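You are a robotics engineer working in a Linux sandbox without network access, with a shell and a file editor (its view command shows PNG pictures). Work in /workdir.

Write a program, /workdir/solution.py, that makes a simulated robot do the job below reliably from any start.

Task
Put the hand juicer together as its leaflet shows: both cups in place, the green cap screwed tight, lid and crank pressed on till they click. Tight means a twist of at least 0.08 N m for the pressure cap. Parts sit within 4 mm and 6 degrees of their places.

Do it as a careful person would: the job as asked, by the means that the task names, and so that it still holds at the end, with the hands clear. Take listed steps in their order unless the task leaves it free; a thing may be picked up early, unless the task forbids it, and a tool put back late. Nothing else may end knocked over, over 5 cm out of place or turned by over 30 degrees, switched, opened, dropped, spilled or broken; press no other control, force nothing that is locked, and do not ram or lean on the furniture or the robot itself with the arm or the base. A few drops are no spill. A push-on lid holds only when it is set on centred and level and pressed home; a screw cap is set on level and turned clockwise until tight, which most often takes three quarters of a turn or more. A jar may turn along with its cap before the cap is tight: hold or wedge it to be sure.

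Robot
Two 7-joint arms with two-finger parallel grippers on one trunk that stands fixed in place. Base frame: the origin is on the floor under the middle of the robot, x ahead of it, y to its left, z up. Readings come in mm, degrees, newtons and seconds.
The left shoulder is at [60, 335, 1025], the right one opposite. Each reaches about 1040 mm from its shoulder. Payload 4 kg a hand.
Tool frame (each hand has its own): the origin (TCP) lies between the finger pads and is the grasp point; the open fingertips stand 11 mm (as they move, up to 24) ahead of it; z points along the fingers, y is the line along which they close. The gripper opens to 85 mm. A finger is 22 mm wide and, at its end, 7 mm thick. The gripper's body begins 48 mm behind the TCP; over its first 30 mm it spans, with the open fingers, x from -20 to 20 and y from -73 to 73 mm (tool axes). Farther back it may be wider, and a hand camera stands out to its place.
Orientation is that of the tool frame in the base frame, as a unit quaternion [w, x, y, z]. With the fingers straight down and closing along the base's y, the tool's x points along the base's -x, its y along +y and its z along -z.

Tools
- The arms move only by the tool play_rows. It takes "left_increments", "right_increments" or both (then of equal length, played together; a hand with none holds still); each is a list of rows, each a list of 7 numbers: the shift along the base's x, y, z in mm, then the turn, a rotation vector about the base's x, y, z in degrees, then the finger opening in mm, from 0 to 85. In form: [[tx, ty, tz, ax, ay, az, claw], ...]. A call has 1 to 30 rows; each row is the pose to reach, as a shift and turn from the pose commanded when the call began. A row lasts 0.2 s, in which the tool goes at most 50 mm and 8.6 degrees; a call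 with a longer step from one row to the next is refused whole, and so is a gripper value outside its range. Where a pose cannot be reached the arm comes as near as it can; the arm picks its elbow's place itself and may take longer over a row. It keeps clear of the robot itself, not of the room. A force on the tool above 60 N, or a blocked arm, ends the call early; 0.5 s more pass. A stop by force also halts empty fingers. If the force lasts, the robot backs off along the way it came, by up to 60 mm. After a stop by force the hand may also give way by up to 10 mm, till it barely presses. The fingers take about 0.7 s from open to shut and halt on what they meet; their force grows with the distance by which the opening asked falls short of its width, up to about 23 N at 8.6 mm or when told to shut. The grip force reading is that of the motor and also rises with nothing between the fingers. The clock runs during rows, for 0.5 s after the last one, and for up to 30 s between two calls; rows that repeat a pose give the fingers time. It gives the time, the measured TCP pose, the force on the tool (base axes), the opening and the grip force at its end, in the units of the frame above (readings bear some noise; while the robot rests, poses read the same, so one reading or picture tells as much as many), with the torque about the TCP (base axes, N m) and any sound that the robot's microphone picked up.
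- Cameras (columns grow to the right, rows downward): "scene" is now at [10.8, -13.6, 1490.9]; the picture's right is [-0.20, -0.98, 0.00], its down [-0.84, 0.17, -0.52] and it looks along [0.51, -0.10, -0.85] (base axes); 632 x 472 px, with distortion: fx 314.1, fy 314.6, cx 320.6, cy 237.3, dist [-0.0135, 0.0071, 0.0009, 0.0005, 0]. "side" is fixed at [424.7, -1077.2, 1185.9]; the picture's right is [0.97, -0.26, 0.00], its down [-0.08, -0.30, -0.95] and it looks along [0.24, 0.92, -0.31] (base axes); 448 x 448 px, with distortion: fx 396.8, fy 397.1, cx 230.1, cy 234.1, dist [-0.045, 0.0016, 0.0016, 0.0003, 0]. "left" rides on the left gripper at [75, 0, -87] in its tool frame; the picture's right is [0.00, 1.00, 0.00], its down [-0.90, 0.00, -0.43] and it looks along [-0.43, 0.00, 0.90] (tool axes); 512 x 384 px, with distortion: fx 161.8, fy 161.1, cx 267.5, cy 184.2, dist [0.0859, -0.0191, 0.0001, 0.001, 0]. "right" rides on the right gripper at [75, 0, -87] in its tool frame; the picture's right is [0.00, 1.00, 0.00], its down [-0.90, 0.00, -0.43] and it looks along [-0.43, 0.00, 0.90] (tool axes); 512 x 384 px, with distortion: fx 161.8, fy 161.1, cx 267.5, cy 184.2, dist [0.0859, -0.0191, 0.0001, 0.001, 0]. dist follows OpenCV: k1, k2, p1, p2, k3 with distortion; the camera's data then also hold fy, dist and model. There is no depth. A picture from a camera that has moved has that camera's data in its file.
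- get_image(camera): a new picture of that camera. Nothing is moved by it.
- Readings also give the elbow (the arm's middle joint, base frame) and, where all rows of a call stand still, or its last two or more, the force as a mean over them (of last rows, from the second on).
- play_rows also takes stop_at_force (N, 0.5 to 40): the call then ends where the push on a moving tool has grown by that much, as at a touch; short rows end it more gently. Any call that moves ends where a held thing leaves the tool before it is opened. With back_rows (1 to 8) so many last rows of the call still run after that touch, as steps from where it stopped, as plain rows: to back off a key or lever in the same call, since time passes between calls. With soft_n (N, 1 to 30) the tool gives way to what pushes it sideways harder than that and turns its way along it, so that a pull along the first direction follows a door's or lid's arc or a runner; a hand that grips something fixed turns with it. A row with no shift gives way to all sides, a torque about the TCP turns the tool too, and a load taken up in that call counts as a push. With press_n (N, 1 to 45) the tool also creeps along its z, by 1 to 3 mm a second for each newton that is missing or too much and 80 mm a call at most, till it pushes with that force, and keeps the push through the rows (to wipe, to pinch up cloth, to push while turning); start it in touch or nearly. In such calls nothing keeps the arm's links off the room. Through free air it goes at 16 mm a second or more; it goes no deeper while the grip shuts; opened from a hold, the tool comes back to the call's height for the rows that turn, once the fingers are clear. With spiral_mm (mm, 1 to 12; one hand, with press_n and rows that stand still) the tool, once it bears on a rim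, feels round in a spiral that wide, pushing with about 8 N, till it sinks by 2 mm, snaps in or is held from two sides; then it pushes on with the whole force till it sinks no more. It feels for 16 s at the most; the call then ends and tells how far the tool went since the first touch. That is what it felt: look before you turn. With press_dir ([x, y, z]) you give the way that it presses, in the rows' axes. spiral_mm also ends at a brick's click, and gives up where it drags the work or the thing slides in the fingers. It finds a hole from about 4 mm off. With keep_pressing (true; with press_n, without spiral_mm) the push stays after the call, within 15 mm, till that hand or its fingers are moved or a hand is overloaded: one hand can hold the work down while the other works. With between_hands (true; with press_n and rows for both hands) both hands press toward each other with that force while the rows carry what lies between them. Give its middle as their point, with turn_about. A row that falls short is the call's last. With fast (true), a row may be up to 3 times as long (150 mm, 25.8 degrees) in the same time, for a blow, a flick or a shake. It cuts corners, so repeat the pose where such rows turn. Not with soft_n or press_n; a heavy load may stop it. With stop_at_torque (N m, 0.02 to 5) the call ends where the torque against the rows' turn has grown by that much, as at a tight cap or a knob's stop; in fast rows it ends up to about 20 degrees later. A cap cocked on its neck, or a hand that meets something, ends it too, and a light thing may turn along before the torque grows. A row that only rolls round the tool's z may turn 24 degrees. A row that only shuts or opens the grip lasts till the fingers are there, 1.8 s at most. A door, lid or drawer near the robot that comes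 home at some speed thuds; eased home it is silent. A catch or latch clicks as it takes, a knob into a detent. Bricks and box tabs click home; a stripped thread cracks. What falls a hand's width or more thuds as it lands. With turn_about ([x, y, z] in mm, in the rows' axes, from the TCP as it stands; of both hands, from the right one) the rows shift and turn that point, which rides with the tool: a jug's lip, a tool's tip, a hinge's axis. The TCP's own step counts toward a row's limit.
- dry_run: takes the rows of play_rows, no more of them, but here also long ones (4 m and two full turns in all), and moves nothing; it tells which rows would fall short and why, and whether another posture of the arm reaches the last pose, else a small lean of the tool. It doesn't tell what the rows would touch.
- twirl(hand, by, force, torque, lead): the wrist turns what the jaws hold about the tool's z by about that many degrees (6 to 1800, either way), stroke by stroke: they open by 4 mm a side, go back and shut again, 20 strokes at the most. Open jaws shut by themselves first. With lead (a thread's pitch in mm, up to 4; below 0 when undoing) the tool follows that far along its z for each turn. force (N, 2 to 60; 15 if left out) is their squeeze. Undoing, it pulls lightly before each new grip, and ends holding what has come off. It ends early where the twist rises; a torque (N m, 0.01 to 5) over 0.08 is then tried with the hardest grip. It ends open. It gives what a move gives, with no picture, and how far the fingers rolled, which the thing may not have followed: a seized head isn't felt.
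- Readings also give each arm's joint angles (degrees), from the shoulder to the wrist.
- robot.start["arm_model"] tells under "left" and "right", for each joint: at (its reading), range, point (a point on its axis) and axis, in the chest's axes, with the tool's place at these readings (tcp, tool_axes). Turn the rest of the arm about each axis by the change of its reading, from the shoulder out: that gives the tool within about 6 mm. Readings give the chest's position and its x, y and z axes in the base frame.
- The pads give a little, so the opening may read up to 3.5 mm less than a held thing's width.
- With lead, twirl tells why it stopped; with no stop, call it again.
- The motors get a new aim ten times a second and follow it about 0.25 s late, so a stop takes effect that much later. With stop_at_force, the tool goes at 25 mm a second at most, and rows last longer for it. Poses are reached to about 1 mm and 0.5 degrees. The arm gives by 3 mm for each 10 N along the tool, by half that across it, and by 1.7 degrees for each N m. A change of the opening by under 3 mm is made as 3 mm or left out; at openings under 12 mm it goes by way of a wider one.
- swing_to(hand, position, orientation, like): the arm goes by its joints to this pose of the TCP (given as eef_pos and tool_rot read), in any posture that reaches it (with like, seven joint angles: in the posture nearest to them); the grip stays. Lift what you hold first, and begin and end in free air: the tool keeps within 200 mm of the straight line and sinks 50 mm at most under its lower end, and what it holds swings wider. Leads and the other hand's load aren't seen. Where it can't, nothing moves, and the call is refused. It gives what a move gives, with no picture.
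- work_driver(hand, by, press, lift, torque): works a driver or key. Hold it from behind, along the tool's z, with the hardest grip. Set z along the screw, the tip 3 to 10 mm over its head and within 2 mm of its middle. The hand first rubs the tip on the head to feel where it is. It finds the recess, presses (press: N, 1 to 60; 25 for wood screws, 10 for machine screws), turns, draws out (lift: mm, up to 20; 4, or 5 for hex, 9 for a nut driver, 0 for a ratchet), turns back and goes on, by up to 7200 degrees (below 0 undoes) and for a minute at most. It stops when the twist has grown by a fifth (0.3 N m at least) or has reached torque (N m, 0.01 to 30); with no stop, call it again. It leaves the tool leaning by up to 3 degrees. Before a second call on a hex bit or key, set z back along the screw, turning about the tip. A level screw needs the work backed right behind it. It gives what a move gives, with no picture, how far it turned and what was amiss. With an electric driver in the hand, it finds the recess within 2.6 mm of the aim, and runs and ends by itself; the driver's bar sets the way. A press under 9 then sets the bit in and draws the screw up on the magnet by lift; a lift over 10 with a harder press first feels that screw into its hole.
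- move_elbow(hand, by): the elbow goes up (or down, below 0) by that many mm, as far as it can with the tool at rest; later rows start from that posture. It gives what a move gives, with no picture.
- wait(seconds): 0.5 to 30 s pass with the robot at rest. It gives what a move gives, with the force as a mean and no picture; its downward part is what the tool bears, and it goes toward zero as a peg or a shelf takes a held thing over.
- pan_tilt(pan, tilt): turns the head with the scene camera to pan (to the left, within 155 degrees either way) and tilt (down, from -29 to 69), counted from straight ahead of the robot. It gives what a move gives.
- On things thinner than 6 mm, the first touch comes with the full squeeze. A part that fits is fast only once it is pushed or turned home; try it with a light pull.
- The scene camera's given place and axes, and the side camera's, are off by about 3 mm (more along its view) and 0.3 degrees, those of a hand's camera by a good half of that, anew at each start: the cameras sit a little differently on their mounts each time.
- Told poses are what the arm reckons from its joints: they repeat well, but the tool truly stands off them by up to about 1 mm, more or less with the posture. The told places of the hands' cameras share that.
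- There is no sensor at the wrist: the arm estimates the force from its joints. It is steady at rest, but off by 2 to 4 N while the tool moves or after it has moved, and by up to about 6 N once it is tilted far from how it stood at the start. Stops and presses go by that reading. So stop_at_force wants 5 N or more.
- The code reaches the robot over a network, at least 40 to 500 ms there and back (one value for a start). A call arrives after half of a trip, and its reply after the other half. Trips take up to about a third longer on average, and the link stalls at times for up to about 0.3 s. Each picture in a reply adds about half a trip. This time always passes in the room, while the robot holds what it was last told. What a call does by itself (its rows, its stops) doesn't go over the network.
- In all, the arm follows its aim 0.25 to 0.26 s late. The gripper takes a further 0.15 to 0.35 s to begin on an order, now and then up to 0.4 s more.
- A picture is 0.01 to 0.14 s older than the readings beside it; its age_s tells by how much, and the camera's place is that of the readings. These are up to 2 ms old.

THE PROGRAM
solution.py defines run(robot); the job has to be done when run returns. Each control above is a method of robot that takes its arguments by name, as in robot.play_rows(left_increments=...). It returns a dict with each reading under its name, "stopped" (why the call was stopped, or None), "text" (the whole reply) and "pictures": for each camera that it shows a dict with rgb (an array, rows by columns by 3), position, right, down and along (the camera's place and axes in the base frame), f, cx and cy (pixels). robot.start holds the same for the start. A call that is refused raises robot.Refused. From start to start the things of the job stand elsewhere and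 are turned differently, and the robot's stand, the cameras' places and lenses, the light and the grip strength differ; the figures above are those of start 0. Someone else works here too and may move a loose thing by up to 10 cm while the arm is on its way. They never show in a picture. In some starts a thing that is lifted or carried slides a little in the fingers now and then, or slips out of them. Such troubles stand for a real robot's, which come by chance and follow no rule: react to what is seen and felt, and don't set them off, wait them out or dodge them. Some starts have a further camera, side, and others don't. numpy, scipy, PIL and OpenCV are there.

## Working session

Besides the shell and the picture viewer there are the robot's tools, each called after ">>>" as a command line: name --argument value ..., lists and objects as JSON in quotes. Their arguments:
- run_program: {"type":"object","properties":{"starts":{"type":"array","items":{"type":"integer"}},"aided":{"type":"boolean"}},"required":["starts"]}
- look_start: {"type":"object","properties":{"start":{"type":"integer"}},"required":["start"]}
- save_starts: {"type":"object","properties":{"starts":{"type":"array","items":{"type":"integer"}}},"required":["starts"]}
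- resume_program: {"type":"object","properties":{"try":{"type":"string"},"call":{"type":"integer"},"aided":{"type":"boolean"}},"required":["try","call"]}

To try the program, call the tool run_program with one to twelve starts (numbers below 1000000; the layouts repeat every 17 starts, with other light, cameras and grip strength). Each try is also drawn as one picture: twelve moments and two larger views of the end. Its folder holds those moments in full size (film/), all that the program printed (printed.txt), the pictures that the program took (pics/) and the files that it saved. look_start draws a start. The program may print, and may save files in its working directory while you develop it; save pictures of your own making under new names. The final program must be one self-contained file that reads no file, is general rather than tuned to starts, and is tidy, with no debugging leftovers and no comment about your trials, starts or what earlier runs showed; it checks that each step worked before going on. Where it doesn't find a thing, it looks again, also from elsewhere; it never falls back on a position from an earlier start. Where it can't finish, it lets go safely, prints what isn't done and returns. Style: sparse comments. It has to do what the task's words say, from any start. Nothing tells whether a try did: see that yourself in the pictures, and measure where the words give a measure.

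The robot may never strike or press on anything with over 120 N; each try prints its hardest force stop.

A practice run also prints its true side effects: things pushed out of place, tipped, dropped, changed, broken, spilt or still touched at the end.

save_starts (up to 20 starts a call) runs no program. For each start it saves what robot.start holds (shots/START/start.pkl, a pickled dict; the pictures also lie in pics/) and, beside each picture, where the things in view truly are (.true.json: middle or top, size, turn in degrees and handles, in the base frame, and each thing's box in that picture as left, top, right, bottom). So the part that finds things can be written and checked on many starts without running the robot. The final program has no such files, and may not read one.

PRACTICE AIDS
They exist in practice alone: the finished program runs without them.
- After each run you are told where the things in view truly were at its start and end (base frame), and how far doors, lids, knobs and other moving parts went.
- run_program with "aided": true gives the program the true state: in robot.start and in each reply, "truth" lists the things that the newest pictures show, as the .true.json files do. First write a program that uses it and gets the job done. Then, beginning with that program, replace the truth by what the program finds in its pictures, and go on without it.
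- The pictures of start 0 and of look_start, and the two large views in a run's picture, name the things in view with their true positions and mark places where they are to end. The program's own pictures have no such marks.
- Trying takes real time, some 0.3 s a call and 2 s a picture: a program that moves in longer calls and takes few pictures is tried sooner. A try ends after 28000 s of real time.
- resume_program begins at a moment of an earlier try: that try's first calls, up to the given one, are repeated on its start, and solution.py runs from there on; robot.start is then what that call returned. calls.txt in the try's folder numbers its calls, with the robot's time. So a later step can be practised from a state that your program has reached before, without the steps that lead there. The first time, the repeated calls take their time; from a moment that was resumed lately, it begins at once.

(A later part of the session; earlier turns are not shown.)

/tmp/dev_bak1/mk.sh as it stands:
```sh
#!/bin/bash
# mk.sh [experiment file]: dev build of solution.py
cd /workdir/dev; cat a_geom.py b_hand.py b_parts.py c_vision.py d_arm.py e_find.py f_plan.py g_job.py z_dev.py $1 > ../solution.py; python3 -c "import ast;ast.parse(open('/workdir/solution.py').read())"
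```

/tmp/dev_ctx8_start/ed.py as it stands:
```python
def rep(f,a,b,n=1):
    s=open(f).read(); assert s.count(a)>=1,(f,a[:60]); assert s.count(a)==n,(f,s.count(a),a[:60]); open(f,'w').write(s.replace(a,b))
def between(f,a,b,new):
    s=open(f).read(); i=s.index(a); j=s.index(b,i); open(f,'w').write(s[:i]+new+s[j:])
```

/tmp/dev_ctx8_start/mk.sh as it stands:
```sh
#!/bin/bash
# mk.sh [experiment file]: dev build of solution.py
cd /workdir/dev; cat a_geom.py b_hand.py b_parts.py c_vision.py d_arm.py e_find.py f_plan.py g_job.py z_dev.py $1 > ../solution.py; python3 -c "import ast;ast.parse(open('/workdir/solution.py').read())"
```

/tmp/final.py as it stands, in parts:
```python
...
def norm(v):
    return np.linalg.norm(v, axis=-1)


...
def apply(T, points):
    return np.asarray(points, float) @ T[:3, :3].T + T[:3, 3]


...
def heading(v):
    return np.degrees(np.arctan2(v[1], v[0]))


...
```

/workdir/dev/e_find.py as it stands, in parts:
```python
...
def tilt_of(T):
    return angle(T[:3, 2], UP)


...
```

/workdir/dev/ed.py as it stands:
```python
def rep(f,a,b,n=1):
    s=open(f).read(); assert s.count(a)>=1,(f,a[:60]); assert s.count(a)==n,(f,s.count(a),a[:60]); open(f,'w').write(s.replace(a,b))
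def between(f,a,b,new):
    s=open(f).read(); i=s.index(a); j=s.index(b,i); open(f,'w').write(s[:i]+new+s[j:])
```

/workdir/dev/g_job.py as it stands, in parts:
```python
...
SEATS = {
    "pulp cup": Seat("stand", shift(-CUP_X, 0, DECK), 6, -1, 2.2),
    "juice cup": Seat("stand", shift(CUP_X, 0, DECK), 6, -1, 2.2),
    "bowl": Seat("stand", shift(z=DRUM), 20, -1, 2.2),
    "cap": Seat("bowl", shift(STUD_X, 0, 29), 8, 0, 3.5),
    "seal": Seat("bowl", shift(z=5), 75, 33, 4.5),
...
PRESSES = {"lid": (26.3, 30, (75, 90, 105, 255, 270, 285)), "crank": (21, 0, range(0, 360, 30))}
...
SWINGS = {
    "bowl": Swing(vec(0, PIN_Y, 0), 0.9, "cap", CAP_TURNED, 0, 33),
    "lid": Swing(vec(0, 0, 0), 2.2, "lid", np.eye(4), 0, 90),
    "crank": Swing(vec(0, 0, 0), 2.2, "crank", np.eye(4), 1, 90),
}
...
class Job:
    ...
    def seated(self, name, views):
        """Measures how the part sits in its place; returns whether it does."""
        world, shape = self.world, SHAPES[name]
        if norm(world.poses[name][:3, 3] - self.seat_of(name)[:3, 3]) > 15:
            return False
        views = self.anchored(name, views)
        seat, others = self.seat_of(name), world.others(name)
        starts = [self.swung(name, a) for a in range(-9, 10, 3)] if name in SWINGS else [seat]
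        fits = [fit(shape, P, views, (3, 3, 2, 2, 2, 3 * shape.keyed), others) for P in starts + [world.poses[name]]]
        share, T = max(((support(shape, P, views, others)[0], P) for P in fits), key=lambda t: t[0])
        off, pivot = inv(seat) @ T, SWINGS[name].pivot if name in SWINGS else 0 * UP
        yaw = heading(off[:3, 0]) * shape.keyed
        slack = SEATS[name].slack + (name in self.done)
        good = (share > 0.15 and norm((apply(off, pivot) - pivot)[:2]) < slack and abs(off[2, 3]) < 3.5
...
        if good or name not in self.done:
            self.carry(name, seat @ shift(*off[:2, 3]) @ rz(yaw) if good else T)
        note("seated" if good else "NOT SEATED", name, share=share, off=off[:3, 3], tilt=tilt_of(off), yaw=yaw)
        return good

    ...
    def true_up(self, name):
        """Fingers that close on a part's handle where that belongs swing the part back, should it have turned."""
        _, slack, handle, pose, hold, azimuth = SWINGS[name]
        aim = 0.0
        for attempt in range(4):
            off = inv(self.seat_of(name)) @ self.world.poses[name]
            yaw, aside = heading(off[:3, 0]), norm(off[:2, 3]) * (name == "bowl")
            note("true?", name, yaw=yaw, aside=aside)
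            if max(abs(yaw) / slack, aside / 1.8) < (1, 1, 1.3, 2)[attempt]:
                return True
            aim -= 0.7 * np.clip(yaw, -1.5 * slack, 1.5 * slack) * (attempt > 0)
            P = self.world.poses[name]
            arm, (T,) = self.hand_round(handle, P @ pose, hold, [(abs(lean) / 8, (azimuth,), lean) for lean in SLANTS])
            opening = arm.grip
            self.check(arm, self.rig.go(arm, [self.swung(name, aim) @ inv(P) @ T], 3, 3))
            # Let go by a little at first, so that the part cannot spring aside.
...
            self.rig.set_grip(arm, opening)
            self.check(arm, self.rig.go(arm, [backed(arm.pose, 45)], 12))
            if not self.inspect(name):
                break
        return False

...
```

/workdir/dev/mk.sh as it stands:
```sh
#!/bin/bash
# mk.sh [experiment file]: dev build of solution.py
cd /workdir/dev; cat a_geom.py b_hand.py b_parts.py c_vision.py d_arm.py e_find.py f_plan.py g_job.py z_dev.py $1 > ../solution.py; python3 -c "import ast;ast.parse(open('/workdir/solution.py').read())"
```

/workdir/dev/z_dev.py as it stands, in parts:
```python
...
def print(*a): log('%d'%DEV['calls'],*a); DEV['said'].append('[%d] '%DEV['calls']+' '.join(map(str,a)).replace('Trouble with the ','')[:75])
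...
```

>>> run_program --starts '[306,307,309,311,318,319]' --aided true

```text
start 306: the program ran to its end; ended at 1068 s after 682 calls; force stops 0; side effects: none; picture: runs/050_start306/film.png
truly, at the start (base frame, mm): juicer stand middle [650.0, -94.0, 804.0], turned -91.0 degrees; juice cup middle [547.0, -334.0, 784.0], turned -165.0 degrees; juicer bowl middle [745.0, 275.0, 792.0], turned -17.0 degrees; seal ring middle [512.0, -7.0, 756.0], turned -4.0 degrees; auger middle [486.0, -423.0, 823.0], turned -156.0 degrees; strainer middle [825.0, -375.0, 781.0], turned 2.0 degrees; pulp cup middle [487.0, 117.0, 784.0], turned -12.0 degrees; pusher middle [477.0, -260.0, 773.0], turned 78.0 degrees; juicer lid middle [649.0, -479.0, 779.0], turned -80.0 degrees; crank middle [483.0, -103.0, 764.0], turned 121.0 degrees; pressure cap middle [796.0, 55.0, 761.0], turned 175.0 degrees; juicer board middle [630.0, -94.0, 748.0], turned -91.0 degrees
truly, at the end (base frame, mm): juicer stand middle [651.0, -94.0, 804.0], turned -91.0 degrees; juice cup middle [648.0, -212.0, 790.0], turned -154.0 degrees; juicer bowl middle [661.0, -95.0, 872.0], turned -92.0 degrees; seal ring middle [650.0, -95.0, 841.0], turned -89.0 degrees; auger middle [651.0, -94.0, 921.0], turned -38.0 degrees; strainer middle [651.0, -94.0, 882.0], turned -169.0 degrees; pulp cup middle [654.0, 24.0, 790.0], turned 62.0 degrees; pusher middle [686.0, -96.0, 949.0], turned -35.0 degrees; juicer lid middle [651.0, -95.0, 928.0], turned -91.0 degrees; crank middle [618.0, -93.0, 995.0], turned -91.0 degrees; pressure cap middle [654.0, 9.0, 865.0], turned 98.0 degrees
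done 10; [71] juice cup: it is no longer where it was. [276] The bowl may be off its middle.

start 307: the program ran to its end; ended at 1184 s after 623 calls; force stops 0; side effects: none; picture: runs/050_start307/film.png
truly, at the start (base frame, mm): juicer stand middle [660.0, -59.0, 804.0], turned -94.0 degrees; juice cup middle [768.0, -346.0, 784.0], turned 63.0 degrees; juicer bowl middle [617.0, 344.0, 792.0], turned -84.0 degrees; seal ring middle [679.0, 152.0, 756.0], turned 122.0 degrees; auger middle [488.0, -138.0, 823.0], turned -75.0 degrees; strainer middle [830.0, -258.0, 775.0], turned 50.0 degrees; pulp cup middle [518.0, 117.0, 784.0], turned 90.0 degrees; pusher middle [579.0, -264.0, 773.0], turned -136.0 degrees; juicer lid middle [580.0, -385.0, 779.0], turned 107.0 degrees; crank middle [489.0, -42.0, 764.0], turned 18.0 degrees; pressure cap middle [799.0, 53.0, 761.0], turned 60.0 degrees
truly, at the end (base frame, mm): juicer stand middle [660.0, -59.0, 804.0], turned -94.0 degrees; juice cup middle [652.0, -176.0, 790.0], turned 151.0 degrees; juicer bowl middle [669.0, -59.0, 872.0], turned -93.0 degrees; seal ring middle [659.0, -59.0, 841.0], turned -158.0 degrees; auger middle [659.0, -59.0, 921.0], turned -3.0 degrees; strainer middle [659.0, -59.0, 882.0], turned 50.0 degrees; pulp cup middle [667.0, 59.0, 790.0], turned 161.0 degrees; pusher middle [695.0, -60.0, 947.0], turned 147.0 degrees; juicer lid middle [659.0, -59.0, 927.0], turned -91.0 degrees; crank middle [626.0, -58.0, 995.0], turned -92.0 degrees; pressure cap middle [665.0, 45.0, 865.0], turned -17.0 degrees
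done 10;

start 309: the program ran to its end; ended at 1502 s after 841 calls; force stops 0; side effects: none; picture: runs/050_start309/film.png
truly, at the start (base frame, mm): juicer stand middle [494.0, -13.0, 804.0], turned -90.0 degrees; juice cup middle [708.0, -153.0, 767.0], turned 105.0 degrees; juicer bowl middle [499.0, 339.0, 792.0], turned -170.0 degrees; seal ring middle [665.0, -77.0, 744.0], turned 115.0 degrees; auger middle [491.0, -234.0, 823.0], turned 161.0 degrees; strainer middle [707.0, -286.0, 775.0], turned -110.0 degrees; pulp cup middle [313.0, 196.0, 784.0], turned -157.0 degrees; pusher middle [353.0, -72.0, 773.0], turned 121.0 degrees; juicer lid middle [430.0, -432.0, 778.0], turned -132.0 degrees; crank middle [349.0, 60.0, 765.0], turned -64.0 degrees; pressure cap middle [661.0, 157.0, 755.0], turned -93.0 degrees; juicer board middle [474.0, -13.0, 748.0], turned -90.0 degrees; juicer leaflet middle [853.0, -239.0, 873.0], turned -89.0 degrees
truly, at the end (base frame, mm): juicer stand middle [494.0, -13.0, 804.0], turned -90.0 degrees; juice cup middle [494.0, -131.0, 790.0], turned -58.0 degrees; juicer bowl middle [504.0, -14.0, 872.0], turned -90.0 degrees; seal ring middle [494.0, -14.0, 841.0], turned 128.0 degrees; auger middle [494.0, -15.0, 921.0], turned 177.0 degrees; strainer middle [494.0, -15.0, 882.0], turned -174.0 degrees; pulp cup middle [494.0, 104.0, 790.0], turned 128.0 degrees; pusher middle [529.0, -12.0, 949.0], turned -56.0 degrees; juicer lid middle [494.0, -14.0, 928.0], turned -86.0 degrees; crank middle [461.0, -15.0, 995.0], turned -90.0 degrees; pressure cap middle [494.0, 90.0, 865.0], turned 87.0 degrees; kitchen cloth middle [537.0, -761.0, 763.0], its own corners [[506.0, -857.0, 746.0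], [579.0, -829.0, 741.0], [549.0, -681.0, 741.0], [430.0, -732.0, 741.0]], 24% lying open
done 10; [478] lid: it slipped out of the fingers. [666] crank: it slipped out of the fingers. [696] crank: it slipped out of the fingers.

start 311: the program ran to its end; ended at 1269 s after 675 calls; force stops 0; side effects: none; picture: runs/050_start311/film.png
truly, at the start (base frame, mm): juicer stand middle [644.0, -48.0, 804.0], turned -90.0 degrees; juice cup middle [610.0, -263.0, 784.0], turned -141.0 degrees; juicer bowl middle [639.0, 285.0, 792.0], turned 6.0 degrees; seal ring middle [474.0, 68.0, 756.0], turned 147.0 degrees; auger middle [500.0, -297.0, 823.0], turned -70.0 degrees; strainer middle [757.0, -287.0, 788.0], turned 6.0 degrees; pulp cup middle [502.0, 151.0, 784.0], turned -90.0 degrees; pusher middle [501.0, -198.0, 773.0], turned -94.0 degrees; juicer lid middle [627.0, -386.0, 779.0], turned -90.0 degrees; crank middle [499.0, -47.0, 765.0], turned 131.0 degrees; pressure cap middle [631.0, 168.0, 761.0], turned 122.0 degrees; juicer board middle [624.0, -48.0, 748.0], turned -90.0 degrees
truly, at the end (base frame, mm): juicer stand middle [644.0, -48.0, 804.0], turned -90.0 degrees; juice cup middle [645.0, -166.0, 790.0], turned -140.0 degrees; juicer bowl middle [655.0, -48.0, 872.0], turned -89.0 degrees; seal ring middle [645.0, -48.0, 841.0], turned 162.0 degrees; auger middle [645.0, -48.0, 921.0], turned 22.0 degrees; strainer middle [644.0, -48.0, 882.0], turned 22.0 degrees; pulp cup middle [643.0, 70.0, 790.0], turned -14.0 degrees; pusher middle [680.0, -49.0, 949.0], turned 162.0 degrees; juicer lid middle [644.0, -49.0, 928.0], turned -90.0 degrees; crank middle [612.0, -48.0, 995.0], turned -90.0 degrees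; pressure cap middle [643.0, 56.0, 865.0], turned 138.0 degrees
done 10;

start 318: the program ran to its end; ended at 1394 s after 824 calls; force stops 0; side effects: none; picture: runs/050_start318/film.png
truly, at the start (base frame, mm): juicer stand middle [681.0, -8.0, 804.0], turned -90.0 degrees; juice cup middle [519.0, -185.0, 784.0], turned -67.0 degrees; juicer bowl middle [690.0, 390.0, 792.0], turned -72.0 degrees; seal ring middle [498.0, 126.0, 756.0], turned -3.0 degrees; auger middle [510.0, -300.0, 823.0], turned -148.0 degrees; strainer middle [670.0, -229.0, 788.0], turned 81.0 degrees; pulp cup middle [540.0, 191.0, 784.0], turned -90.0 degrees; pusher middle [668.0, 196.0, 773.0], turned -76.0 degrees; juicer lid middle [692.0, -387.0, 779.0], turned -43.0 degrees; crank middle [479.0, -76.0, 759.0], turned -161.0 degrees; pressure cap middle [803.0, -38.0, 761.0], turned -14.0 degrees
truly, at the end (base frame, mm): juicer stand middle [681.0, -8.0, 804.0], turned -90.0 degrees; juice cup middle [682.0, -126.0, 790.0], turned -82.0 degrees; juicer bowl middle [692.0, -9.0, 872.0], turned -89.0 degrees; seal ring middle [682.0, -10.0, 841.0], turned 117.0 degrees; auger middle [682.0, -10.0, 921.0], turned 168.0 degrees; strainer middle [682.0, -9.0, 882.0], turned 127.0 degrees; pulp cup middle [681.0, 110.0, 790.0], turned -30.0 degrees; pusher middle [717.0, -5.0, 949.0], turned 34.0 degrees; juicer lid middle [682.0, -9.0, 928.0], turned -82.0 degrees; crank middle [649.0, -10.0, 995.0], turned -90.0 degrees; pressure cap middle [680.0, 95.0, 865.0], turned 19.0 degrees; kitchen cloth middle [688.0, -711.0, 763.0], its own corners [[656.0, -807.0, 746.0], [730.0, -779.0, 741.0], [699.0, -630.0, 741.0], [580.0, -682.0, 741.0]],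 24% lying open
done 10; [682] crank: it slipped out of the fingers.

start 319: the program ran to its end; ended at 1069 s after 625 calls; force stops 0; side effects: none; picture: runs/050_start319/film.png
truly, at the start (base frame, mm): juicer stand middle [665.0, -21.0, 804.0], turned 92.0 degrees; juice cup middle [432.0, -235.0, 784.0], turned 108.0 degrees; juicer bowl middle [536.0, 362.0, 792.0], turned -162.0 degrees; seal ring middle [416.0, 113.0, 756.0], turned -89.0 degrees; auger middle [515.0, -58.0, 823.0], turned -49.0 degrees; strainer middle [629.0, -290.0, 788.0], turned -3.0 degrees; pulp cup middle [582.0, 203.0, 784.0], turned -46.0 degrees; pusher middle [377.0, 183.0, 773.0], turned 48.0 degrees; juicer lid middle [563.0, -435.0, 775.0], turned -3.0 degrees; crank middle [518.0, -174.0, 765.0], turned -57.0 degrees; pressure cap middle [505.0, 228.0, 761.0], turned -96.0 degrees; juicer board middle [537.0, 5.0, 748.0], turned -89.0 degrees
truly, at the end (base frame, mm): juicer stand middle [665.0, -21.0, 804.0], turned 92.0 degrees; juice cup middle [661.0, 97.0, 790.0], turned 98.0 degrees; juicer bowl middle [656.0, -22.0, 872.0], turned 92.0 degrees; seal ring middle [666.0, -22.0, 841.0], turned 30.0 degrees; auger middle [666.0, -22.0, 921.0], turned -140.0 degrees; strainer middle [666.0, -22.0, 882.0], turned 118.0 degrees; pulp cup middle [669.0, -140.0, 790.0], turned -29.0 degrees; pusher middle [631.0, -23.0, 947.0], turned 171.0 degrees; juicer lid middle [666.0, -22.0, 927.0], turned 91.0 degrees; crank middle [699.0, -21.0, 995.0], turned 93.0 degrees; pressure cap middle [669.0, -126.0, 865.0], turned 116.0 degrees; kitchen cloth middle [588.0, -761.0, 763.0], its own corners [[556.0, -857.0, 746.0], [630.0, -829.0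, 741.0], [599.0, -680.0, 741.0], [480.0, -732.0, 741.0]], 24% lying open
done 10;
```

```bash
cd /workdir; cp final_v2.py solution.py; for r in 318 309 306; do echo == $r; grep -E "TWISTED|true\?|SEATED|seated (lid|bowl|crank|pusher)|pressed|base lid|Trouble|middle|lowered (pusher|lid)" runs/050_start$r/notes.txt | cut -c1-160; done; echo; grep -hE "TWISTED|true\?" runs/050_start3{07,11,19}/notes.txt | cut -c1-110
```

```text
== 318
153 274s seated bowl: share=0.57 off=[-0.47 0.75 0.24] tilt=0.52 yaw=-0.48 err[-0.9 0.8 0.0] tilt 0:0 yaw 0.0
273 493s seated bowl: share=0.49 off=[-1.4 -0.48 0.46] tilt=0.30 yaw=-2.00 err[-0.5 -0.7 0.0] tilt 0:0 yaw 0.5
282 TWISTED bowl -9.6
292 529s NOT SEATED bowl: share=0.51 off=[11.7 0.73 3.6] tilt=3.59 yaw=9.52 err[-1.5 9.3 -3.0] tilt 0:4 yaw -11.5
298 535s seated bowl: share=0.49 off=[11.5 0.90 3.5] tilt=3.03 yaw=9.49 err[-0.1 -2.0 -2.9] tilt 0:4 yaw 0.0
298 535s true? bowl: yaw=9.49 aside=11.58 err[-0.1 -2.0 -2.9] tilt 0:4 yaw 0.0
318 572s seated bowl: share=0.50 off=[1.3 0.39 0.40] tilt=0.24 yaw=0.82 err[-0.4 -0.0 0.1] tilt 0:0 yaw 0.3
318 572s true? bowl: yaw=0.82 aside=1.36 err[-0.4 -0.0 0.1] tilt 0:0 yaw 0.3
429 754s seated bowl: share=0.50 off=[0.84 -0.28 0.15] tilt=0.33 yaw=1.03 err[-0.4 -0.4 0.1] tilt 0:0 yaw 0.5
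429 754s true? bowl: yaw=1.03 aside=0.89 err[-0.4 -0.4 0.1] tilt 0:0 yaw 0.5
450 793s seated bowl: share=0.48 off=[0.59 -0.14 0.16] tilt=0.16 yaw=1.04 err[-0.3 -0.5 0.1] tilt 0:0 yaw 0.6
450 793s true? bowl: yaw=1.04 aside=0.60 err[-0.3 -0.5 0.1] tilt 0:0 yaw 0.6
471 832s seated bowl: share=0.49 off=[-0.07 0.19 0.19] tilt=0.16 yaw=-0.19 err[-0.1 -0.0 0.1] tilt 0:0 yaw 0.3
471 832s true? bowl: yaw=-0.19 aside=0.20 err[-0.1 -0.0 0.1] tilt 0:0 yaw 0.3
496 876s lowered lid: left=0.58 force=[-0.80 0.60 1.2] err[0.5 0.3 -0.6] tilt 0:0 yaw 0.2
502 885s seated lid: share=0.57 off=[-0.01 0.17 0.20] tilt=0.41 yaw=-0.14 err[-0.1 0.6 0.1] tilt 0:0 yaw 0.2
511 TWISTED lid 7.8
519 908s seated lid: share=0.63 off=[0.34 0.34 0.02] tilt=0.23 yaw=8.07 err[0.1 0.4 0.1] tilt 0:0 yaw 0.4
519 908s true? lid: yaw=8.07 aside=0.00 err[0.1 0.4 0.1] tilt 0:0 yaw 0.4
537 932s seated lid: share=0.62 off=[0.33 0.43 -0.15] tilt=0.27 yaw=8.17 err[0.0 0.9 0.0] tilt 0:0 yaw 0.5
537 932s true? lid: yaw=8.17 aside=0.00 err[0.0 0.9 0.0] tilt 0:0 yaw 0.5
555 958s seated lid: share=0.58 off=[0.60 0.16 0.29] tilt=0.59 yaw=9.07 err[-0.8 0.5 0.1] tilt 0:0 yaw 0.4
555 958s true? lid: yaw=9.07 aside=0.00 err[-0.8 0.5 0.1] tilt 0:0 yaw 0.4
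573 984s seated lid: share=0.63 off=[0.23 0.14 -0.15] tilt=0.38 yaw=8.59 err[-0.7 0.2 0.1] tilt 0:0 yaw -0.1
573 984s true? lid: yaw=8.59 aside=0.00 err[-0.7 0.2 0.1] tilt 0:0 yaw -0.1
591 1010s seated lid: share=0.59 off=[-0.03 0.03 -0.24] tilt=0.19 yaw=7.76 err[-0.3 0.5 0.1] tilt 0:0 yaw -0.9
598 1025s pressed lid: left=3.55 force=[-3.1 -0.10 20.1] at=[0.56 0.74 -0.95] lean=16.00 err[-0.3 0.5 0.1] tilt 0:0 yaw -0.9
624 1066s base lid: eyes=2 err[0.3 0.3 0.1] tilt 0:0 yaw -0.8
627 1075s lowered pusher: left=1.65 force=[1.8 -0.20 3.4] err[0.6 -0.4 0.4] tilt 0:1
632 1082s seated pusher: share=0.51 off=[0.76 0.75 -0.03] tilt=0.97 yaw=-0.00 err[0.0 -0.3 -0.1] tilt 0:0
682 Trouble with the crank: it slipped out of the fingers.
752 1282s seated crank: share=0.66 off=[-0.22 1.2 1.7] tilt=4.46 yaw=-0.39 err[1.1 0.3 1.1] tilt 0:4 yaw -0.1
760 TWISTED crank 5.7
767 1301s seated crank: share=0.60 off=[0.42 0.65 1.4] tilt=3.51 yaw=4.41 err[0.8 0.1 1.1] tilt 0:4 yaw -0.3
767 1301s true? crank: yaw=4.41 aside=0.00 err[0.8 0.1 1.1] tilt 0:4 yaw -0.3
783 1322s seated crank: share=0.63 off=[0.76 0.78 1.3] tilt=3.68 yaw=0.63 err[0.7 0.2 1.1] tilt 0:4 yaw -0.0
783 1322s true? crank: yaw=0.63 aside=0.00 err[0.7 0.2 1.1] tilt 0:4 yaw -0.0
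789 1333s pressed crank: left=5.21 force=[-0.60 2.5 20.3] at=[1.4 0.13 -0.12] lean=16.00 err[-1.3 0.2 1.1] tilt 0:0 yaw -0.0
799 1345s seated bowl: share=0.59 off=[1.7 0.07 0.14] tilt=0.24 yaw=1.70 err[-1.1 0.2 0.1] tilt 0:0 yaw 0.2
799 1345s true? bowl: yaw=1.70 aside=1.66 err[-1.1 0.2 0.1] tilt 0:0 yaw 0.2
822 1388s seated bowl: share=0.51 off=[0.65 0.25 -0.34] tilt=0.24 yaw=0.58 err[-0.9 -0.0 0.2] tilt 0:0 yaw 0.1
822 1388s true? bowl: yaw=0.58 aside=0.70 err[-0.9 -0.0 0.2] tilt 0:0 yaw 0.1
== 309
151 300s seated bowl: share=0.60 off=[-0.08 1.1 0.48] tilt=0.61 yaw=0.25 err[0.7 -0.0 0.1] tilt 0:0 yaw 0.2
295 582s seated bowl: share=0.54 off=[-2.2 -0.44 0.56] tilt=0.22 yaw=-2.17 err[0.1 -0.6 0.1] tilt 0:0 yaw -0.2
304 TWISTED bowl -6.0
312 613s seated bowl: share=0.52 off=[9.7 0.65 3.4] tilt=3.13 yaw=7.98 err[0.2 -2.0 -2.9] tilt 0:3 yaw -0.1
312 613s true? bowl: yaw=7.98 aside=9.70 err[0.2 -2.0 -2.9] tilt 0:3 yaw -0.1
330 646s seated bowl: share=0.54 off=[1.2 0.73 0.51] tilt=0.17 yaw=0.61 err[0.4 0.3 0.1] tilt 0:0 yaw -0.4
330 646s true? bowl: yaw=0.61 aside=1.44 err[0.4 0.3 0.1] tilt 0:0 yaw -0.4
460 870s seated bowl: share=0.53 off=[-0.72 0.79 0.11] tilt=0.13 yaw=0.04 err[0.2 0.2 0.1] tilt 0:0 yaw 0.0
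460 870s true? bowl: yaw=0.04 aside=1.07 err[0.2 0.2 0.1] tilt 0:0 yaw 0.0
478 Trouble with the lid: it slipped out of the fingers.
516 959s lowered lid: left=0.96 force=[0.10 -0.30 1.8] err[0.3 0.2 -0.3] tilt 0:0 yaw 0.1
521 966s seated lid: share=0.63 off=[-0.13 -0.45 0.20] tilt=0.15 yaw=-0.76 err[0.3 0.2 0.1] tilt 0:0 yaw -0.8
530 TWISTED lid 5.0
538 992s seated lid: share=0.63 off=[-0.68 -0.24 0.04] tilt=0.03 yaw=3.93 err[0.4 -0.2 0.1] tilt 0:0 yaw -0.1
538 992s true? lid: yaw=3.93 aside=0.00 err[0.4 -0.2 0.1] tilt 0:0 yaw -0.1
556 1021s seated lid: share=0.63 off=[-1.1 -0.23 0.09] tilt=0.09 yaw=2.69 err[0.3 0.6 0.1] tilt 0:0 yaw -1.3
556 1021s true? lid: yaw=2.69 aside=0.00 err[0.3 0.6 0.1] tilt 0:0 yaw -1.3
574 1048s seated lid: share=0.65 off=[-0.89 -0.50 0.11] tilt=0.36 yaw=5.90 err[-0.5 0.6 0.1] tilt 0:0 yaw 0.9
574 1048s true? lid: yaw=5.90 aside=0.00 err[-0.5 0.6 0.1] tilt 0:0 yaw 0.9
592 1074s seated lid: share=0.62 off=[-1.1 -0.26 0.15] tilt=0.30 yaw=4.04 err[0.9 1.2 0.1] tilt 0:0 yaw -1.0
592 1074s true? lid: yaw=4.04 aside=0.00 err[0.9 1.2 0.1] tilt 0:0 yaw -1.0
599 1089s pressed lid: left=3.19 force=[-4.6 -4.3 22.9] at=[0.43 -0.20 -0.71] lean=0.00 err[-0.1 0.2 0.1] tilt 0:0 yaw -1.0
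630 1140s base lid: eyes=2 err[-0.4 0.1 0.0] tilt 0:0 yaw -0.7
633 1150s lowered pusher: left=1.23 force=[0.00 -0.90 4.5] err[0.1 -0.0 -0.1] tilt 0:1
638 1158s seated pusher: share=0.66 off=[-0.25 0.74 0.23] tilt=0.59 yaw=-0.00 err[0.4 -0.1 -0.2] tilt 0:0
666 Trouble with the crank: it slipped out of the fingers.
696 Trouble with the crank: it slipped out of the fingers.
742 1349s seated crank: share=0.65 off=[-0.22 1.6 2.4] tilt=5.76 yaw=-4.44 err[1.5 -0.0 2.1] tilt 0:6 yaw 0.6
750 TWISTED crank -8.7
757 1370s seated crank: share=0.64 off=[0.06 0.87 1.5] tilt=4.98 yaw=-4.66 err[1.2 0.1 2.1] tilt 0:6 yaw 0.3
757 1370s true? crank: yaw=-4.66 aside=0.00 err[1.2 0.1 2.1] tilt 0:6 yaw 0.3
773 1392s seated crank: share=0.68 off=[0.09 0.93 1.7] tilt=5.43 yaw=-4.15 err[1.3 -0.2 2.1] tilt 0:6 yaw -0.1
773 1392s true? crank: yaw=-4.15 aside=0.00 err[1.3 -0.2 2.1] tilt 0:6 yaw -0.1
789 1416s seated crank: share=0.67 off=[0.01 0.75 1.7] tilt=5.34 yaw=-3.12 err[1.2 0.3 2.1] tilt 0:6 yaw -0.1
789 1416s true? crank: yaw=-3.12 aside=0.00 err[1.2 0.3 2.1] tilt 0:6 yaw -0.1
805 1439s seated crank: share=0.67 off=[0.07 0.87 2.1] tilt=4.77 yaw=1.59 err[1.3 0.5 2.1] tilt 0:5 yaw -0.4
805 1439s true? crank: yaw=1.59 aside=0.00 err[1.3 0.5 2.1] tilt 0:5 yaw -0.4
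811 1452s pressed crank: left=4.69 force=[-0.10 -2.3 21.6] at=[1.5 0.30 -0.90] lean=0.00 err[0.3 -0.5 1.1] tilt 0:0 yaw -0.4
820 1462s seated bowl: share=0.65 off=[1.6 -0.08 -0.83] tilt=0.38 yaw=1.40 err[-0.3 -0.2 0.1] tilt 0:0 yaw 0.4
820 1462s true? bowl: yaw=1.40 aside=1.59 err[-0.3 -0.2 0.1] tilt 0:0 yaw 0.4
838 1491s seated bowl: share=0.63 off=[0.51 0.32 -0.87] tilt=0.47 yaw=-0.04 err[-0.1 -0.5 0.2] tilt 0:0 yaw -0.1
838 1491s true? bowl: yaw=-0.04 aside=0.60 err[-0.1 -0.5 0.2] tilt 0:0 yaw -0.1
== 306
71 Trouble with the juice cup: it is no longer where it was.
134 230s seated bowl: share=0.61 off=[-0.95 0.23 0.59] tilt=0.40 yaw=-0.58 err[0.1 0.5 0.3] tilt 0:0 yaw 0.0
245 426s seated bowl: share=0.48 off=[-0.89 0.06 0.42] tilt=0.39 yaw=-1.63 err[-0.3 0.2 0.3] tilt 0:0 yaw -0.0
254 TWISTED bowl -9.4
264 460s NOT SEATED bowl: share=0.47 off=[12.2 1.3 3.7] tilt=3.38 yaw=10.38 err[-1.3 9.2 -2.7] tilt 0:4 yaw -12.0
270 466s NOT SEATED bowl: share=0.47 off=[12.4 1.3 3.6] tilt=3.44 yaw=10.43 err[-1.3 9.2 -2.7] tilt 0:4 yaw -12.0
276 472s NOT SEATED bowl: share=0.47 off=[12.3 1.2 3.7] tilt=3.37 yaw=10.28 err[-1.3 9.2 -2.7] tilt 0:4 yaw -12.0
276 The bowl may be off its middle.
433 703s seated bowl: share=0.47 off=[6.8 -0.11 2.7] tilt=2.88 yaw=6.27 err[-0.6 -1.6 -1.7] tilt 0:3 yaw -0.1
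433 703s true? bowl: yaw=6.27 aside=6.77 err[-0.6 -1.6 -1.7] tilt 0:3 yaw -0.1
451 731s seated bowl: share=0.46 off=[0.51 0.54 0.14] tilt=0.21 yaw=-0.16 err[-0.8 -0.4 0.3] tilt 0:0 yaw 0.4
451 731s true? bowl: yaw=-0.16 aside=0.74 err[-0.8 -0.4 0.3] tilt 0:0 yaw 0.4
477 776s lowered lid: left=1.21 force=[-1.1 0.20 2.6] err[0.2 0.6 0.4] tilt 0:0 yaw 0.5
482 782s seated lid: share=0.44 off=[0.58 -0.33 0.21] tilt=0.42 yaw=-0.49 err[-0.5 0.7 0.3] tilt 0:0 yaw -0.1
491 TWISTED lid 6.5
499 802s seated lid: share=0.53 off=[0.50 0.07 0.20] tilt=0.21 yaw=6.47 err[0.4 0.1 0.3] tilt 0:0 yaw -0.1
499 802s true? lid: yaw=6.47 aside=0.00 err[0.4 0.1 0.3] tilt 0:0 yaw -0.1
517 824s seated lid: share=0.55 off=[1.1 0.05 0.09] tilt=0.27 yaw=2.54 err[0.2 0.4 0.3] tilt 0:0 yaw -0.0
517 824s true? lid: yaw=2.54 aside=0.00 err[0.2 0.4 0.3] tilt 0:0 yaw -0.0
535 847s seated lid: share=0.53 off=[1.1 -0.08 0.32] tilt=0.50 yaw=0.13 err[-0.1 0.1 0.3] tilt 0:0 yaw -0.4
535 847s true? lid: yaw=0.13 aside=0.00 err[-0.1 0.1 0.3] tilt 0:0 yaw -0.4
542 860s pressed lid: left=2.89 force=[-5.0 -1.9 21.6] at=[0.08 0.20 -1.2] lean=0.00 err[-1.1 0.1 0.3] tilt 0:0 yaw -0.4
567 896s base lid: eyes=2 err[-0.2 0.3 0.2] tilt 0:0 yaw -0.5
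570 904s lowered pusher: left=1.69 force=[-1.2 -0.30 4.9] err[0.7 0.1 0.5] tilt 0:1
575 911s seated pusher: share=0.64 off=[0.47 0.06 -0.11] tilt=0.65 yaw=0.00 err[0.0 0.3 0.0] tilt 0:0
632 1001s seated crank: share=0.64 off=[-0.20 1.5 1.9] tilt=4.75 yaw=0.68 err[0.6 0.7 1.3] tilt 0:5 yaw 0.1
640 TWISTED crank 6.1
647 1018s seated crank: share=0.64 off=[0.07 0.99 1.4] tilt=4.04 yaw=4.05 err[0.1 0.4 1.3] tilt 0:4 yaw 0.5
647 1018s true? crank: yaw=4.05 aside=0.00 err[0.1 0.4 1.3] tilt 0:4 yaw 0.5
663 1037s seated crank: share=0.63 off=[-0.05 1.1 1.3] tilt=4.35 yaw=0.01 err[0.2 -0.2 1.3] tilt 0:5 yaw -0.6
663 1037s true? crank: yaw=0.01 aside=0.00 err[0.2 -0.2 1.3] tilt 0:5 yaw -0.6
669 1047s pressed crank: left=5.25 force=[-2.1 -1.1 20.8] at=[1.4 -0.20 -0.65] lean=8.00 err[-0.8 -0.2 1.3] tilt 0:0 yaw -0.6
679 1058s seated bowl: share=0.50 off=[0.24 0.86 -0.72] tilt=0.98 yaw=-0.34 err[-0.8 -0.1 0.4] tilt 0:0 yaw 0.2
679 1058s true? bowl: yaw=-0.34 aside=0.89 err[-0.8 -0.1 0.4] tilt 0:0 yaw 0.2

245 TWISTED bowl 5.6
255 502s true? bowl: yaw=2.83 aside=2.16 err[-1.1 0.2 -0.1] tilt 0:0 yaw 0.3
275 541s true? bowl: yaw=0.11 aside=0.79 err[-0.9 0.4 -0.1] tilt 0:0 yaw -0.4
417 816s true? bowl: yaw=0.48 aside=1.17 err[-0.0 0.0 -0.0] tilt 0:0 yaw -0.0
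460 TWISTED lid 8.9
468 908s true? lid: yaw=7.77 aside=0.00 err[-0.2 1.2 -0.1] tilt 0:0 yaw 0.7
486 934s true? lid: yaw=0.58 aside=0.00 err[-0.1 0.6 -0.1] tilt 0:0 yaw -1.5
599 TWISTED crank 5.9
606 1155s true? crank: yaw=1.48 aside=0.00 err[1.3 0.2 1.9] tilt 0:6 yaw 0.4
622 1179s true? bowl: yaw=0.46 aside=0.93 err[-0.6 -0.4 -0.0] tilt 0:0 yaw -0.1
253 TWISTED bowl 7.6
261 520s true? bowl: yaw=7.52 aside=10.07 err[0.8 -2.4 -2.8] tilt 0:3 yaw 0.0
282 562s true? bowl: yaw=0.33 aside=1.40 err[0.6 -1.2 0.2] tilt 0:0 yaw -0.2
396 776s true? bowl: yaw=1.34 aside=2.49 err[0.1 -0.7 0.2] tilt 0:0 yaw -0.2
418 820s true? bowl: yaw=0.21 aside=1.35 err[0.5 -0.7 0.2] tilt 0:0 yaw -0.3
458 TWISTED lid 8.4
466 903s true? lid: yaw=7.26 aside=0.00 err[0.6 0.4 0.2] tilt 0:0 yaw 2.0
484 931s true? lid: yaw=3.58 aside=0.00 err[0.3 -0.3 0.2] tilt 0:0 yaw 1.3
503 960s true? lid: yaw=0.37 aside=0.00 err[0.2 -0.7 0.1] tilt 0:0 yaw 1.1
634 TWISTED crank -6.3
641 1212s true? crank: yaw=-4.49 aside=0.00 err[0.8 -0.1 1.1] tilt 0:5 yaw 0.2
657 1236s true? crank: yaw=-0.76 aside=0.00 err[1.1 -0.4 1.1] tilt 0:5 yaw -0.1
673 1260s true? bowl: yaw=0.43 aside=0.48 err[-0.7 -0.5 0.2] tilt 0:0 yaw -0.1
253 TWISTED bowl -8.5
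261 474s true? bowl: yaw=-0.91 aside=1.85 err[0.1 0.4 -0.2] tilt 0:0 yaw 0.3
278 498s true? bowl: yaw=-0.39 aside=1.33 err[0.2 1.1 -0.2] tilt 0:0 yaw -0.1
391 691s true? bowl: yaw=-0.72 aside=1.48 err[-0.1 0.2 -0.2] tilt 0:0 yaw -0.5
431 TWISTED lid -9.6
439 764s true? lid: yaw=-6.66 aside=0.00 err[-0.7 0.4 -0.2] tilt 0:0 yaw -0.1
456 789s true? lid: yaw=0.60 aside=0.00 err[-0.8 0.8 -0.2] tilt 0:0 yaw 1.1
570 TWISTED crank 6.5
577 1001s true? crank: yaw=6.36 aside=0.00 err[-1.6 -0.2 0.8] tilt 0:5 yaw -0.1
593 1022s true? crank: yaw=1.46 aside=0.00 err[-1.3 -0.1 0.8] tilt 0:5 yaw -0.0
607 1040s true? bowl: yaw=-0.79 aside=1.81 err[0.0 1.0 -0.1] tilt 0:0 yaw -0.5
624 1064s true? bowl: yaw=-0.52 aside=1.50 err[-0.5 -0.3 -0.1] tilt 0:0 yaw -0.3
```

```bash
cd /workdir/runs; for p in lid crank; do echo "== $p"; grep -H "true? $p" 03[378]_*/notes.txt 04[1345]_*/notes.txt 049_*/notes.txt | sed 's/_start/ /; s/\/notes.txt:/ /' | awk '{printf "%s %s(%s); ", ($2!=p?"\n"$2:""), $7,$NF; p=$2}' > /tmp/o.txt; grep -cE ";" /tmp/o.txt; grep -E ";.*;" /tmp/o.txt | cut -c1-200; done; cd ../dev; python3 - <<'E'
import pickle,glob,numpy as np
np.set_printoptions(linewidth=200,suppress=True)
for c,t,n,o,s,h in pickle.load(open('/workdir/runs/050_start318/trace.pkl','rb')):
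    if 503<=c<=550:
        for side in h:
            T,op,F,J=h[side]
            if abs(T[1,3])<150 and T[2,3]<1000: print(c,side[0],T[:3,3].round(1),(T[:3,2]*100).round(),(T[:3,1]*100).round(),'o%.1f'%op,np.round(F,1),(s or '')[:20])
E
```

```text
== lid
87
162 yaw=-2.51(-2.9);  yaw=0.78(0.4); 
166 yaw=3.92(2.5);  yaw=-1.75(-2.1); 
173 yaw=-2.54(-0.4);  yaw=-0.28(-0.2); 
174 yaw=-3.46(-1.2);  yaw=1.33(1.6); 
181 yaw=-2.42(-2.9);  yaw=0.48(0.0); 
199 yaw=4.26(2.9);  yaw=-2.63(-3.0);  yaw=-0.41(-1.8); 
202 yaw=3.42(0.2);  yaw=2.01(1.8); 
204 yaw=-2.36(-2.6);  yaw=0.27(0.0); 
212 yaw=-2.77(-2.9);  yaw=1.42(1.3); 
234 yaw=-4.30(-1.7);  yaw=4.14(1.7);  yaw=1.32(-1.1); 
255 yaw=-4.99(-4.2);  yaw=-3.72(-2.9);  yaw=0.33(1.2); 
259 yaw=2.21(-1.2);  yaw=0.77(-0.6); 
261 yaw=2.85(0.9);  yaw=2.12(1.1); 
299 yaw=-3.83(-0.9);  yaw=-1.84(0.1); 
302 yaw=2.37(2.2);  yaw=1.07(0.9); 
304 yaw=-2.91(-0.8);  yaw=-0.49(0.6); 
305 yaw=3.39(3.2);  yaw=1.67(1.4); 
== crank
85
124 yaw=2.84(0.4);  yaw=2.29(-0.1);  yaw=1.53(0.1); 
125 yaw=2.91(0.5);  yaw=2.38(0.0);  yaw=1.97(0.6); 
164 yaw=2.70(-0.7);  yaw=2.68(0.3);  yaw=2.52(0.1); 
170 yaw=4.87(-0.2);  yaw=2.73(-0.3);  yaw=1.21(0.2); 
183 yaw=-3.29(-0.0);  yaw=-3.43(-0.1);  yaw=-2.14(0.2); 
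201 yaw=2.39(0.2);  yaw=2.63(0.4);  yaw=1.07(-0.1); 
208 yaw=2.47(-0.2);  yaw=1.43(-0.2); 
217 yaw=-3.38(0.3);  yaw=-3.31(0.4);  yaw=0.32(0.0); 
225 yaw=3.85(-0.1);  yaw=2.73(-0.2);  yaw=1.20(0.3); 
234 yaw=-2.21(0.4);  yaw=-2.92(-0.3);  yaw=-2.12(0.5); 
236 yaw=-3.03(0.8);  yaw=-1.52(0.3); 
247 yaw=3.67(-0.9);  yaw=3.19(-0.4);  yaw=1.09(-0.5); 
261 yaw=2.56(0.6);  yaw=1.40(0.4); 
299 yaw=2.82(0.8);  yaw=1.75(-0.3); 
300 yaw=2.40(0.2);  yaw=1.38(0.1); 
507 r [712.6  -6.3 960.4] [ 27.   1. -96.] [   1. -100.   -0.] o47.6 [0.4 2.3 1.9] 
508 r [710.7  -2.3 961.1] [ 28.   4. -96.] [ 14. -99.  -0.] o47.6 [0.3 3.  0.8] 
509 r [710.9  -2.7 961. ] [ 28.   4. -96.] [ 14. -99.  -0.] o33.1 [0.7 2.2 1. ] 
510 r [710.9  -2.7 960.9] [ 28.   4. -96.] [ 14. -99.  -0.] o47.6 [-0.1  2.6  0.7] 
515 r [ 689.1 -126.   974.3] [  4.  41. -91.] [ 47. -81. -34.] o85.2 [ 0.2  1.6 -0.1] 
524 r [711.6  -2.9 960. ] [ 27.   4. -96.] [ 14. -99.   0.] o47.2 [-1.5  2.8 -0.1] 
525 r [712.2  -5.9 961.2] [ 27.   1. -96.] [   1. -100.   -0.] o47.2 [-0.4  3.  -0.3] 
526 r [711.5  -3.6 961.5] [ 27.   1. -96.] [   1. -100.   -0.] o33.1 [-0.5  5.4  0.7] 
527 r [711.5  -5.5 960.3] [ 27.   0. -96.] [   1. -100.   -0.] o37.2 [-1.1  3.6 -0.8] 
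528 r [711.5  -5.5 960.4] [ 27.   0. -96.] [   1. -100.   -0.] o47.2 [-1.3  2.9 -0.2] 
533 r [ 690.3 -125.8  974. ] [  4.  41. -91.] [ 47. -82. -34.] o85.2 [-0.7  2.4  1.7] 
542 r [711.4  -4.1 959.8] [ 28.   4. -96.] [ 15. -99.   0.] o47.2 [-0.2  1.9  0.8] 
543 r [711.4  -8.3 961.3] [ 28.  -1. -96.] [  -3. -100.   -0.] o47.2 [ 0.8  1.5 -0.7] 
544 r [711.3  -5.1 962.6] [ 27.  -0. -96.] [  -3. -100.   -1.] o32.8 [-0.1  5.1  0.6] 
545 r [711.1  -6.8 961.2] [ 28.  -1. -96.] [  -3. -100.   -0.] o36.4 [-0.1  5.4 -0.5] 
546 r [711.4  -8.9 961. ] [ 28.  -1. -96.] [  -4. -100.   -0.] o47.2 [ 0.   2.2 -0.8] 
```

```bash
cd /workdir/runs; for r in 318 309 306 311 307 319; do echo "== $r: $(grep -E "heard|TWISTED (lid|crank)|pressed|lowered (lid|crank)" 050_start$r/notes.txt | sed -E 's/ +/ /g' | cut -d' ' -f1-4 | tr '\n' ';')"; done; sed -n '/^496 /,/^598 /p' 050_start318/notes.txt | grep -v "track\|move_elbow\|swing_to" | cut -c1-140
```

```text
== 318: 496 876s lowered lid:; [510] heard: snap;511 TWISTED lid 7.8;598 1025s pressed lid:; [682] heard: thud;747 1274s lowered crank:;760 TWISTED crank 5.7; [789] heard: snap;789 1333s pressed crank:;
== 309:  [478] heard: thud;516 959s lowered lid:; [529] heard: snap;530 TWISTED lid 5.0;599 1089s pressed lid:; [666] heard: thud;736 1338s lowered crank:;750 TWISTED crank -8.7; [811] heard: snap;811 1452s pressed crank:;
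== 306: 477 776s lowered lid:;491 TWISTED lid 6.5; [525] heard: snap;542 860s pressed lid:;627 994s lowered crank:;640 TWISTED crank 6.1; [669] heard: snap;669 1047s pressed crank:;
== 311: 444 871s lowered lid:;458 TWISTED lid 8.4; [492] heard: snap;510 976s pressed lid:;621 1183s lowered crank:;634 TWISTED crank -6.3; [663] heard: snap;663 1248s pressed crank:;
== 307: 442 864s lowered lid:;460 TWISTED lid 8.9; [493] heard: snap;493 948s pressed lid:;583 1116s lowered crank:;599 TWISTED crank 5.9; [612] heard: snap;612 1167s pressed crank:;
== 319: 417 735s lowered lid:;431 TWISTED lid -9.6; [463] heard: snap;463 804s pressed lid:;557 974s lowered crank:;570 TWISTED crank 6.5; [599] heard: snap;599 1032s pressed crank:;
496 876s lowered lid: left=0.58 force=[-0.80 0.60 1.2] err[0.5 0.3 -0.6] tilt 0:0 yaw 0.2
502 885s seated lid: share=0.57 off=[-0.01 0.17 0.20] tilt=0.41 yaw=-0.14 err[-0.1 0.6 0.1] tilt 0:0 yaw 0.2
   [510] heard: snap
511 TWISTED lid 7.8
519 908s seated lid: share=0.63 off=[0.34 0.34 0.02] tilt=0.23 yaw=8.07 err[0.1 0.4 0.1] tilt 0:0 yaw 0.4
519 908s true? lid: yaw=8.07 aside=0.00 err[0.1 0.4 0.1] tilt 0:0 yaw 0.4
537 932s seated lid: share=0.62 off=[0.33 0.43 -0.15] tilt=0.27 yaw=8.17 err[0.0 0.9 0.0] tilt 0:0 yaw 0.5
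537 932s true? lid: yaw=8.17 aside=0.00 err[0.0 0.9 0.0] tilt 0:0 yaw 0.5
555 958s seated lid: share=0.58 off=[0.60 0.16 0.29] tilt=0.59 yaw=9.07 err[-0.8 0.5 0.1] tilt 0:0 yaw 0.4
555 958s true? lid: yaw=9.07 aside=0.00 err[-0.8 0.5 0.1] tilt 0:0 yaw 0.4
573 984s seated lid: share=0.63 off=[0.23 0.14 -0.15] tilt=0.38 yaw=8.59 err[-0.7 0.2 0.1] tilt 0:0 yaw -0.1
573 984s true? lid: yaw=8.59 aside=0.00 err[-0.7 0.2 0.1] tilt 0:0 yaw -0.1
591 1010s seated lid: share=0.59 off=[-0.03 0.03 -0.24] tilt=0.19 yaw=7.76 err[-0.3 0.5 0.1] tilt 0:0 yaw -0.9
598 1025s pressed lid: left=3.55 force=[-3.1 -0.10 20.1] at=[0.56 0.74 -0.95] lean=16.00 err[-0.3 0.5 0.1] tilt 0:0 yaw -0.9
```

```bash
cd /workdir/dev; cat > t.py <<'E'
from ed import *
rep('g_job.py','for a in range(-9, 10, 3)] if name in SWINGS','for a in (0, -3, 3, -6, 6, -9, 9)] if name in SWINGS')
rep('g_job.py','''        yaw = heading(off[:3, 0]) * shape.keyed
        slack = SEATS[name].slack + (name in self.done)
        good = (share > 0.15 and norm((apply(off, pivot) - pivot)[:2]) < slack and abs(off[2, 3]) < 3.5
                and tilt_of(off) < 4.5 + 4.5 * (name == "crank") and abs(yaw) < 12)
        if good or name not in self.done:''','''        yaw, done = heading(off[:3, 0]) * shape.keyed, name in self.done
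        good = (share > 0.15 and norm((apply(off, pivot) - pivot)[:2]) < SEATS[name].slack + done and abs(off[2, 3]) < 3.5 + 2 * done
                and tilt_of(off) < 4.5 + done + 4.5 * (name == "crank") and abs(yaw) < (12 if done or name in PRESSES else 4))
        if good or not done:''')
rep('g_job.py','''            if max(abs(yaw) / slack, aside / 1.8) < (1, 1, 1.3, 2)[attempt]:''','''            if self.rig.clicks or max(abs(yaw) / slack, aside / 1.8) < (1, 1, 1.3, 2)[attempt]:''')
rep('g_job.py','''swing the part back, should it have turned."""''','''swing the part back, unless it has clicked."""''')
E
python3 t.py; grep -n "def true_up" -A24 g_job.py; timeout 400 python3 tplan.py 5 13 | cut -c1-600; grep -h "heard" ../runs/04[13459]_*/notes.txt | awk '{print $3,$4,$5}' | sort | uniq -c
```

```text
503:    def true_up(self, name):
504-        """Fingers that close on a part's handle where that belongs swing the part back, unless it has clicked."""
505-        _, slack, handle, pose, hold, azimuth = SWINGS[name]
506-        aim = 0.0
507-        for attempt in range(4):
508-            off = inv(self.seat_of(name)) @ self.world.poses[name]
509-            yaw, aside = heading(off[:3, 0]), norm(off[:2, 3]) * (name == "bowl")
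510-            note("true?", name, yaw=yaw, aside=aside)
511-            if self.rig.clicks or max(abs(yaw) / slack, aside / 1.8) < (1, 1, 1.3, 2)[attempt]:
512-                return True
513-            aim -= 0.7 * np.clip(yaw, -1.5 * slack, 1.5 * slack) * (attempt > 0)
514-            P = self.world.poses[name]
515-            arm, (T,) = self.hand_round(handle, P @ pose, hold, [(abs(lean) / 8, (azimuth,), lean) for lean in SLANTS])
516-            opening = arm.grip
517-            self.check(arm, self.rig.go(arm, [self.swung(name, aim) @ inv(P) @ T], 3, 3))
518-            # Let go by a little at first, so that the part cannot spring aside.
519-            self.rig.set_grip(arm, self.rig.set_grip(arm, 0) + 3.5)
520-            self.rig.set_grip(arm, opening)
521-            self.check(arm, self.rig.go(arm, [backed(arm.pose, 45)], 12))
522-            if not self.inspect(name):
523-                break
524-        return False
525-
526-    def centre(self, name):
527-        return self.inspect(name) and self.true_up(name)
5: pul:l(0, 0) 0.0, in[60  0] 0.18, jui:r(0, 0) 0.0, bow:l(0, 8) 1.2, cap:l(0, 0) 0.0, sea:r(0, 0) 0.4, in[90 90] 0.17, str:r(0, 0) 1.2, aug:r(0, 8) 0.9, in[150  30] 0.05, lid:r(0, 12) 1.8, press8, pus:r(0, 12) 2.3, in[150 -90] 0.05, cra:r(1, -90)>[ 633. -318.] 11.8, in[  30 -210] 0.27, cra:r(1, -45)>[ 700. -319.] 2.7, cra:r(0, 8) 1.0, press8 | 532s sim, 29s cpu
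13: pul:r(0, 12) 2.1, jui:l(0, 8) 2.2, in[30 90] 0.18, bow:l(0, 8) 1.0, cap:r(0, 8) 2.0, sea:l(0, 8) 1.5, in[ 90 -60] 0.10, str:r(0, 0) 1.6, aug:r(0, 12) 1.5, lid:r(0, 8) 1.0, press8, pus:l(0, 8) 2.1, in[ 120 -120] 0.11, cra:l(1, -55)>[429.  52.] 5.2, cra:r(0, 12) 1.7, press16 | 523s sim, 24s cpu
    109 snap  
      7 thud  
```

```bash
cd /workdir/dev; sed -i "s/todo=set(map(str,rng.choice(.*; log('will drop',todo)/todo={'auger',str(rng.choice(['strainer','lid','pusher','crank','bowl','cap']))}; log('will drop',todo)/" x13.py; sed -n 3,5p x13.py | cut -c1-200; ./mk.sh x13.py
```

```text
    rng=np.random.default_rng(int(np.asarray(robot.start['pictures']['scene']['rgb'],np.int64).sum())%100003)
    todo={'auger',str(rng.choice(['strainer','lid','pusher','crank','bowl','cap']))}; log('will drop',todo)
    insert,put=Job.insert,Job.put_in_place
```

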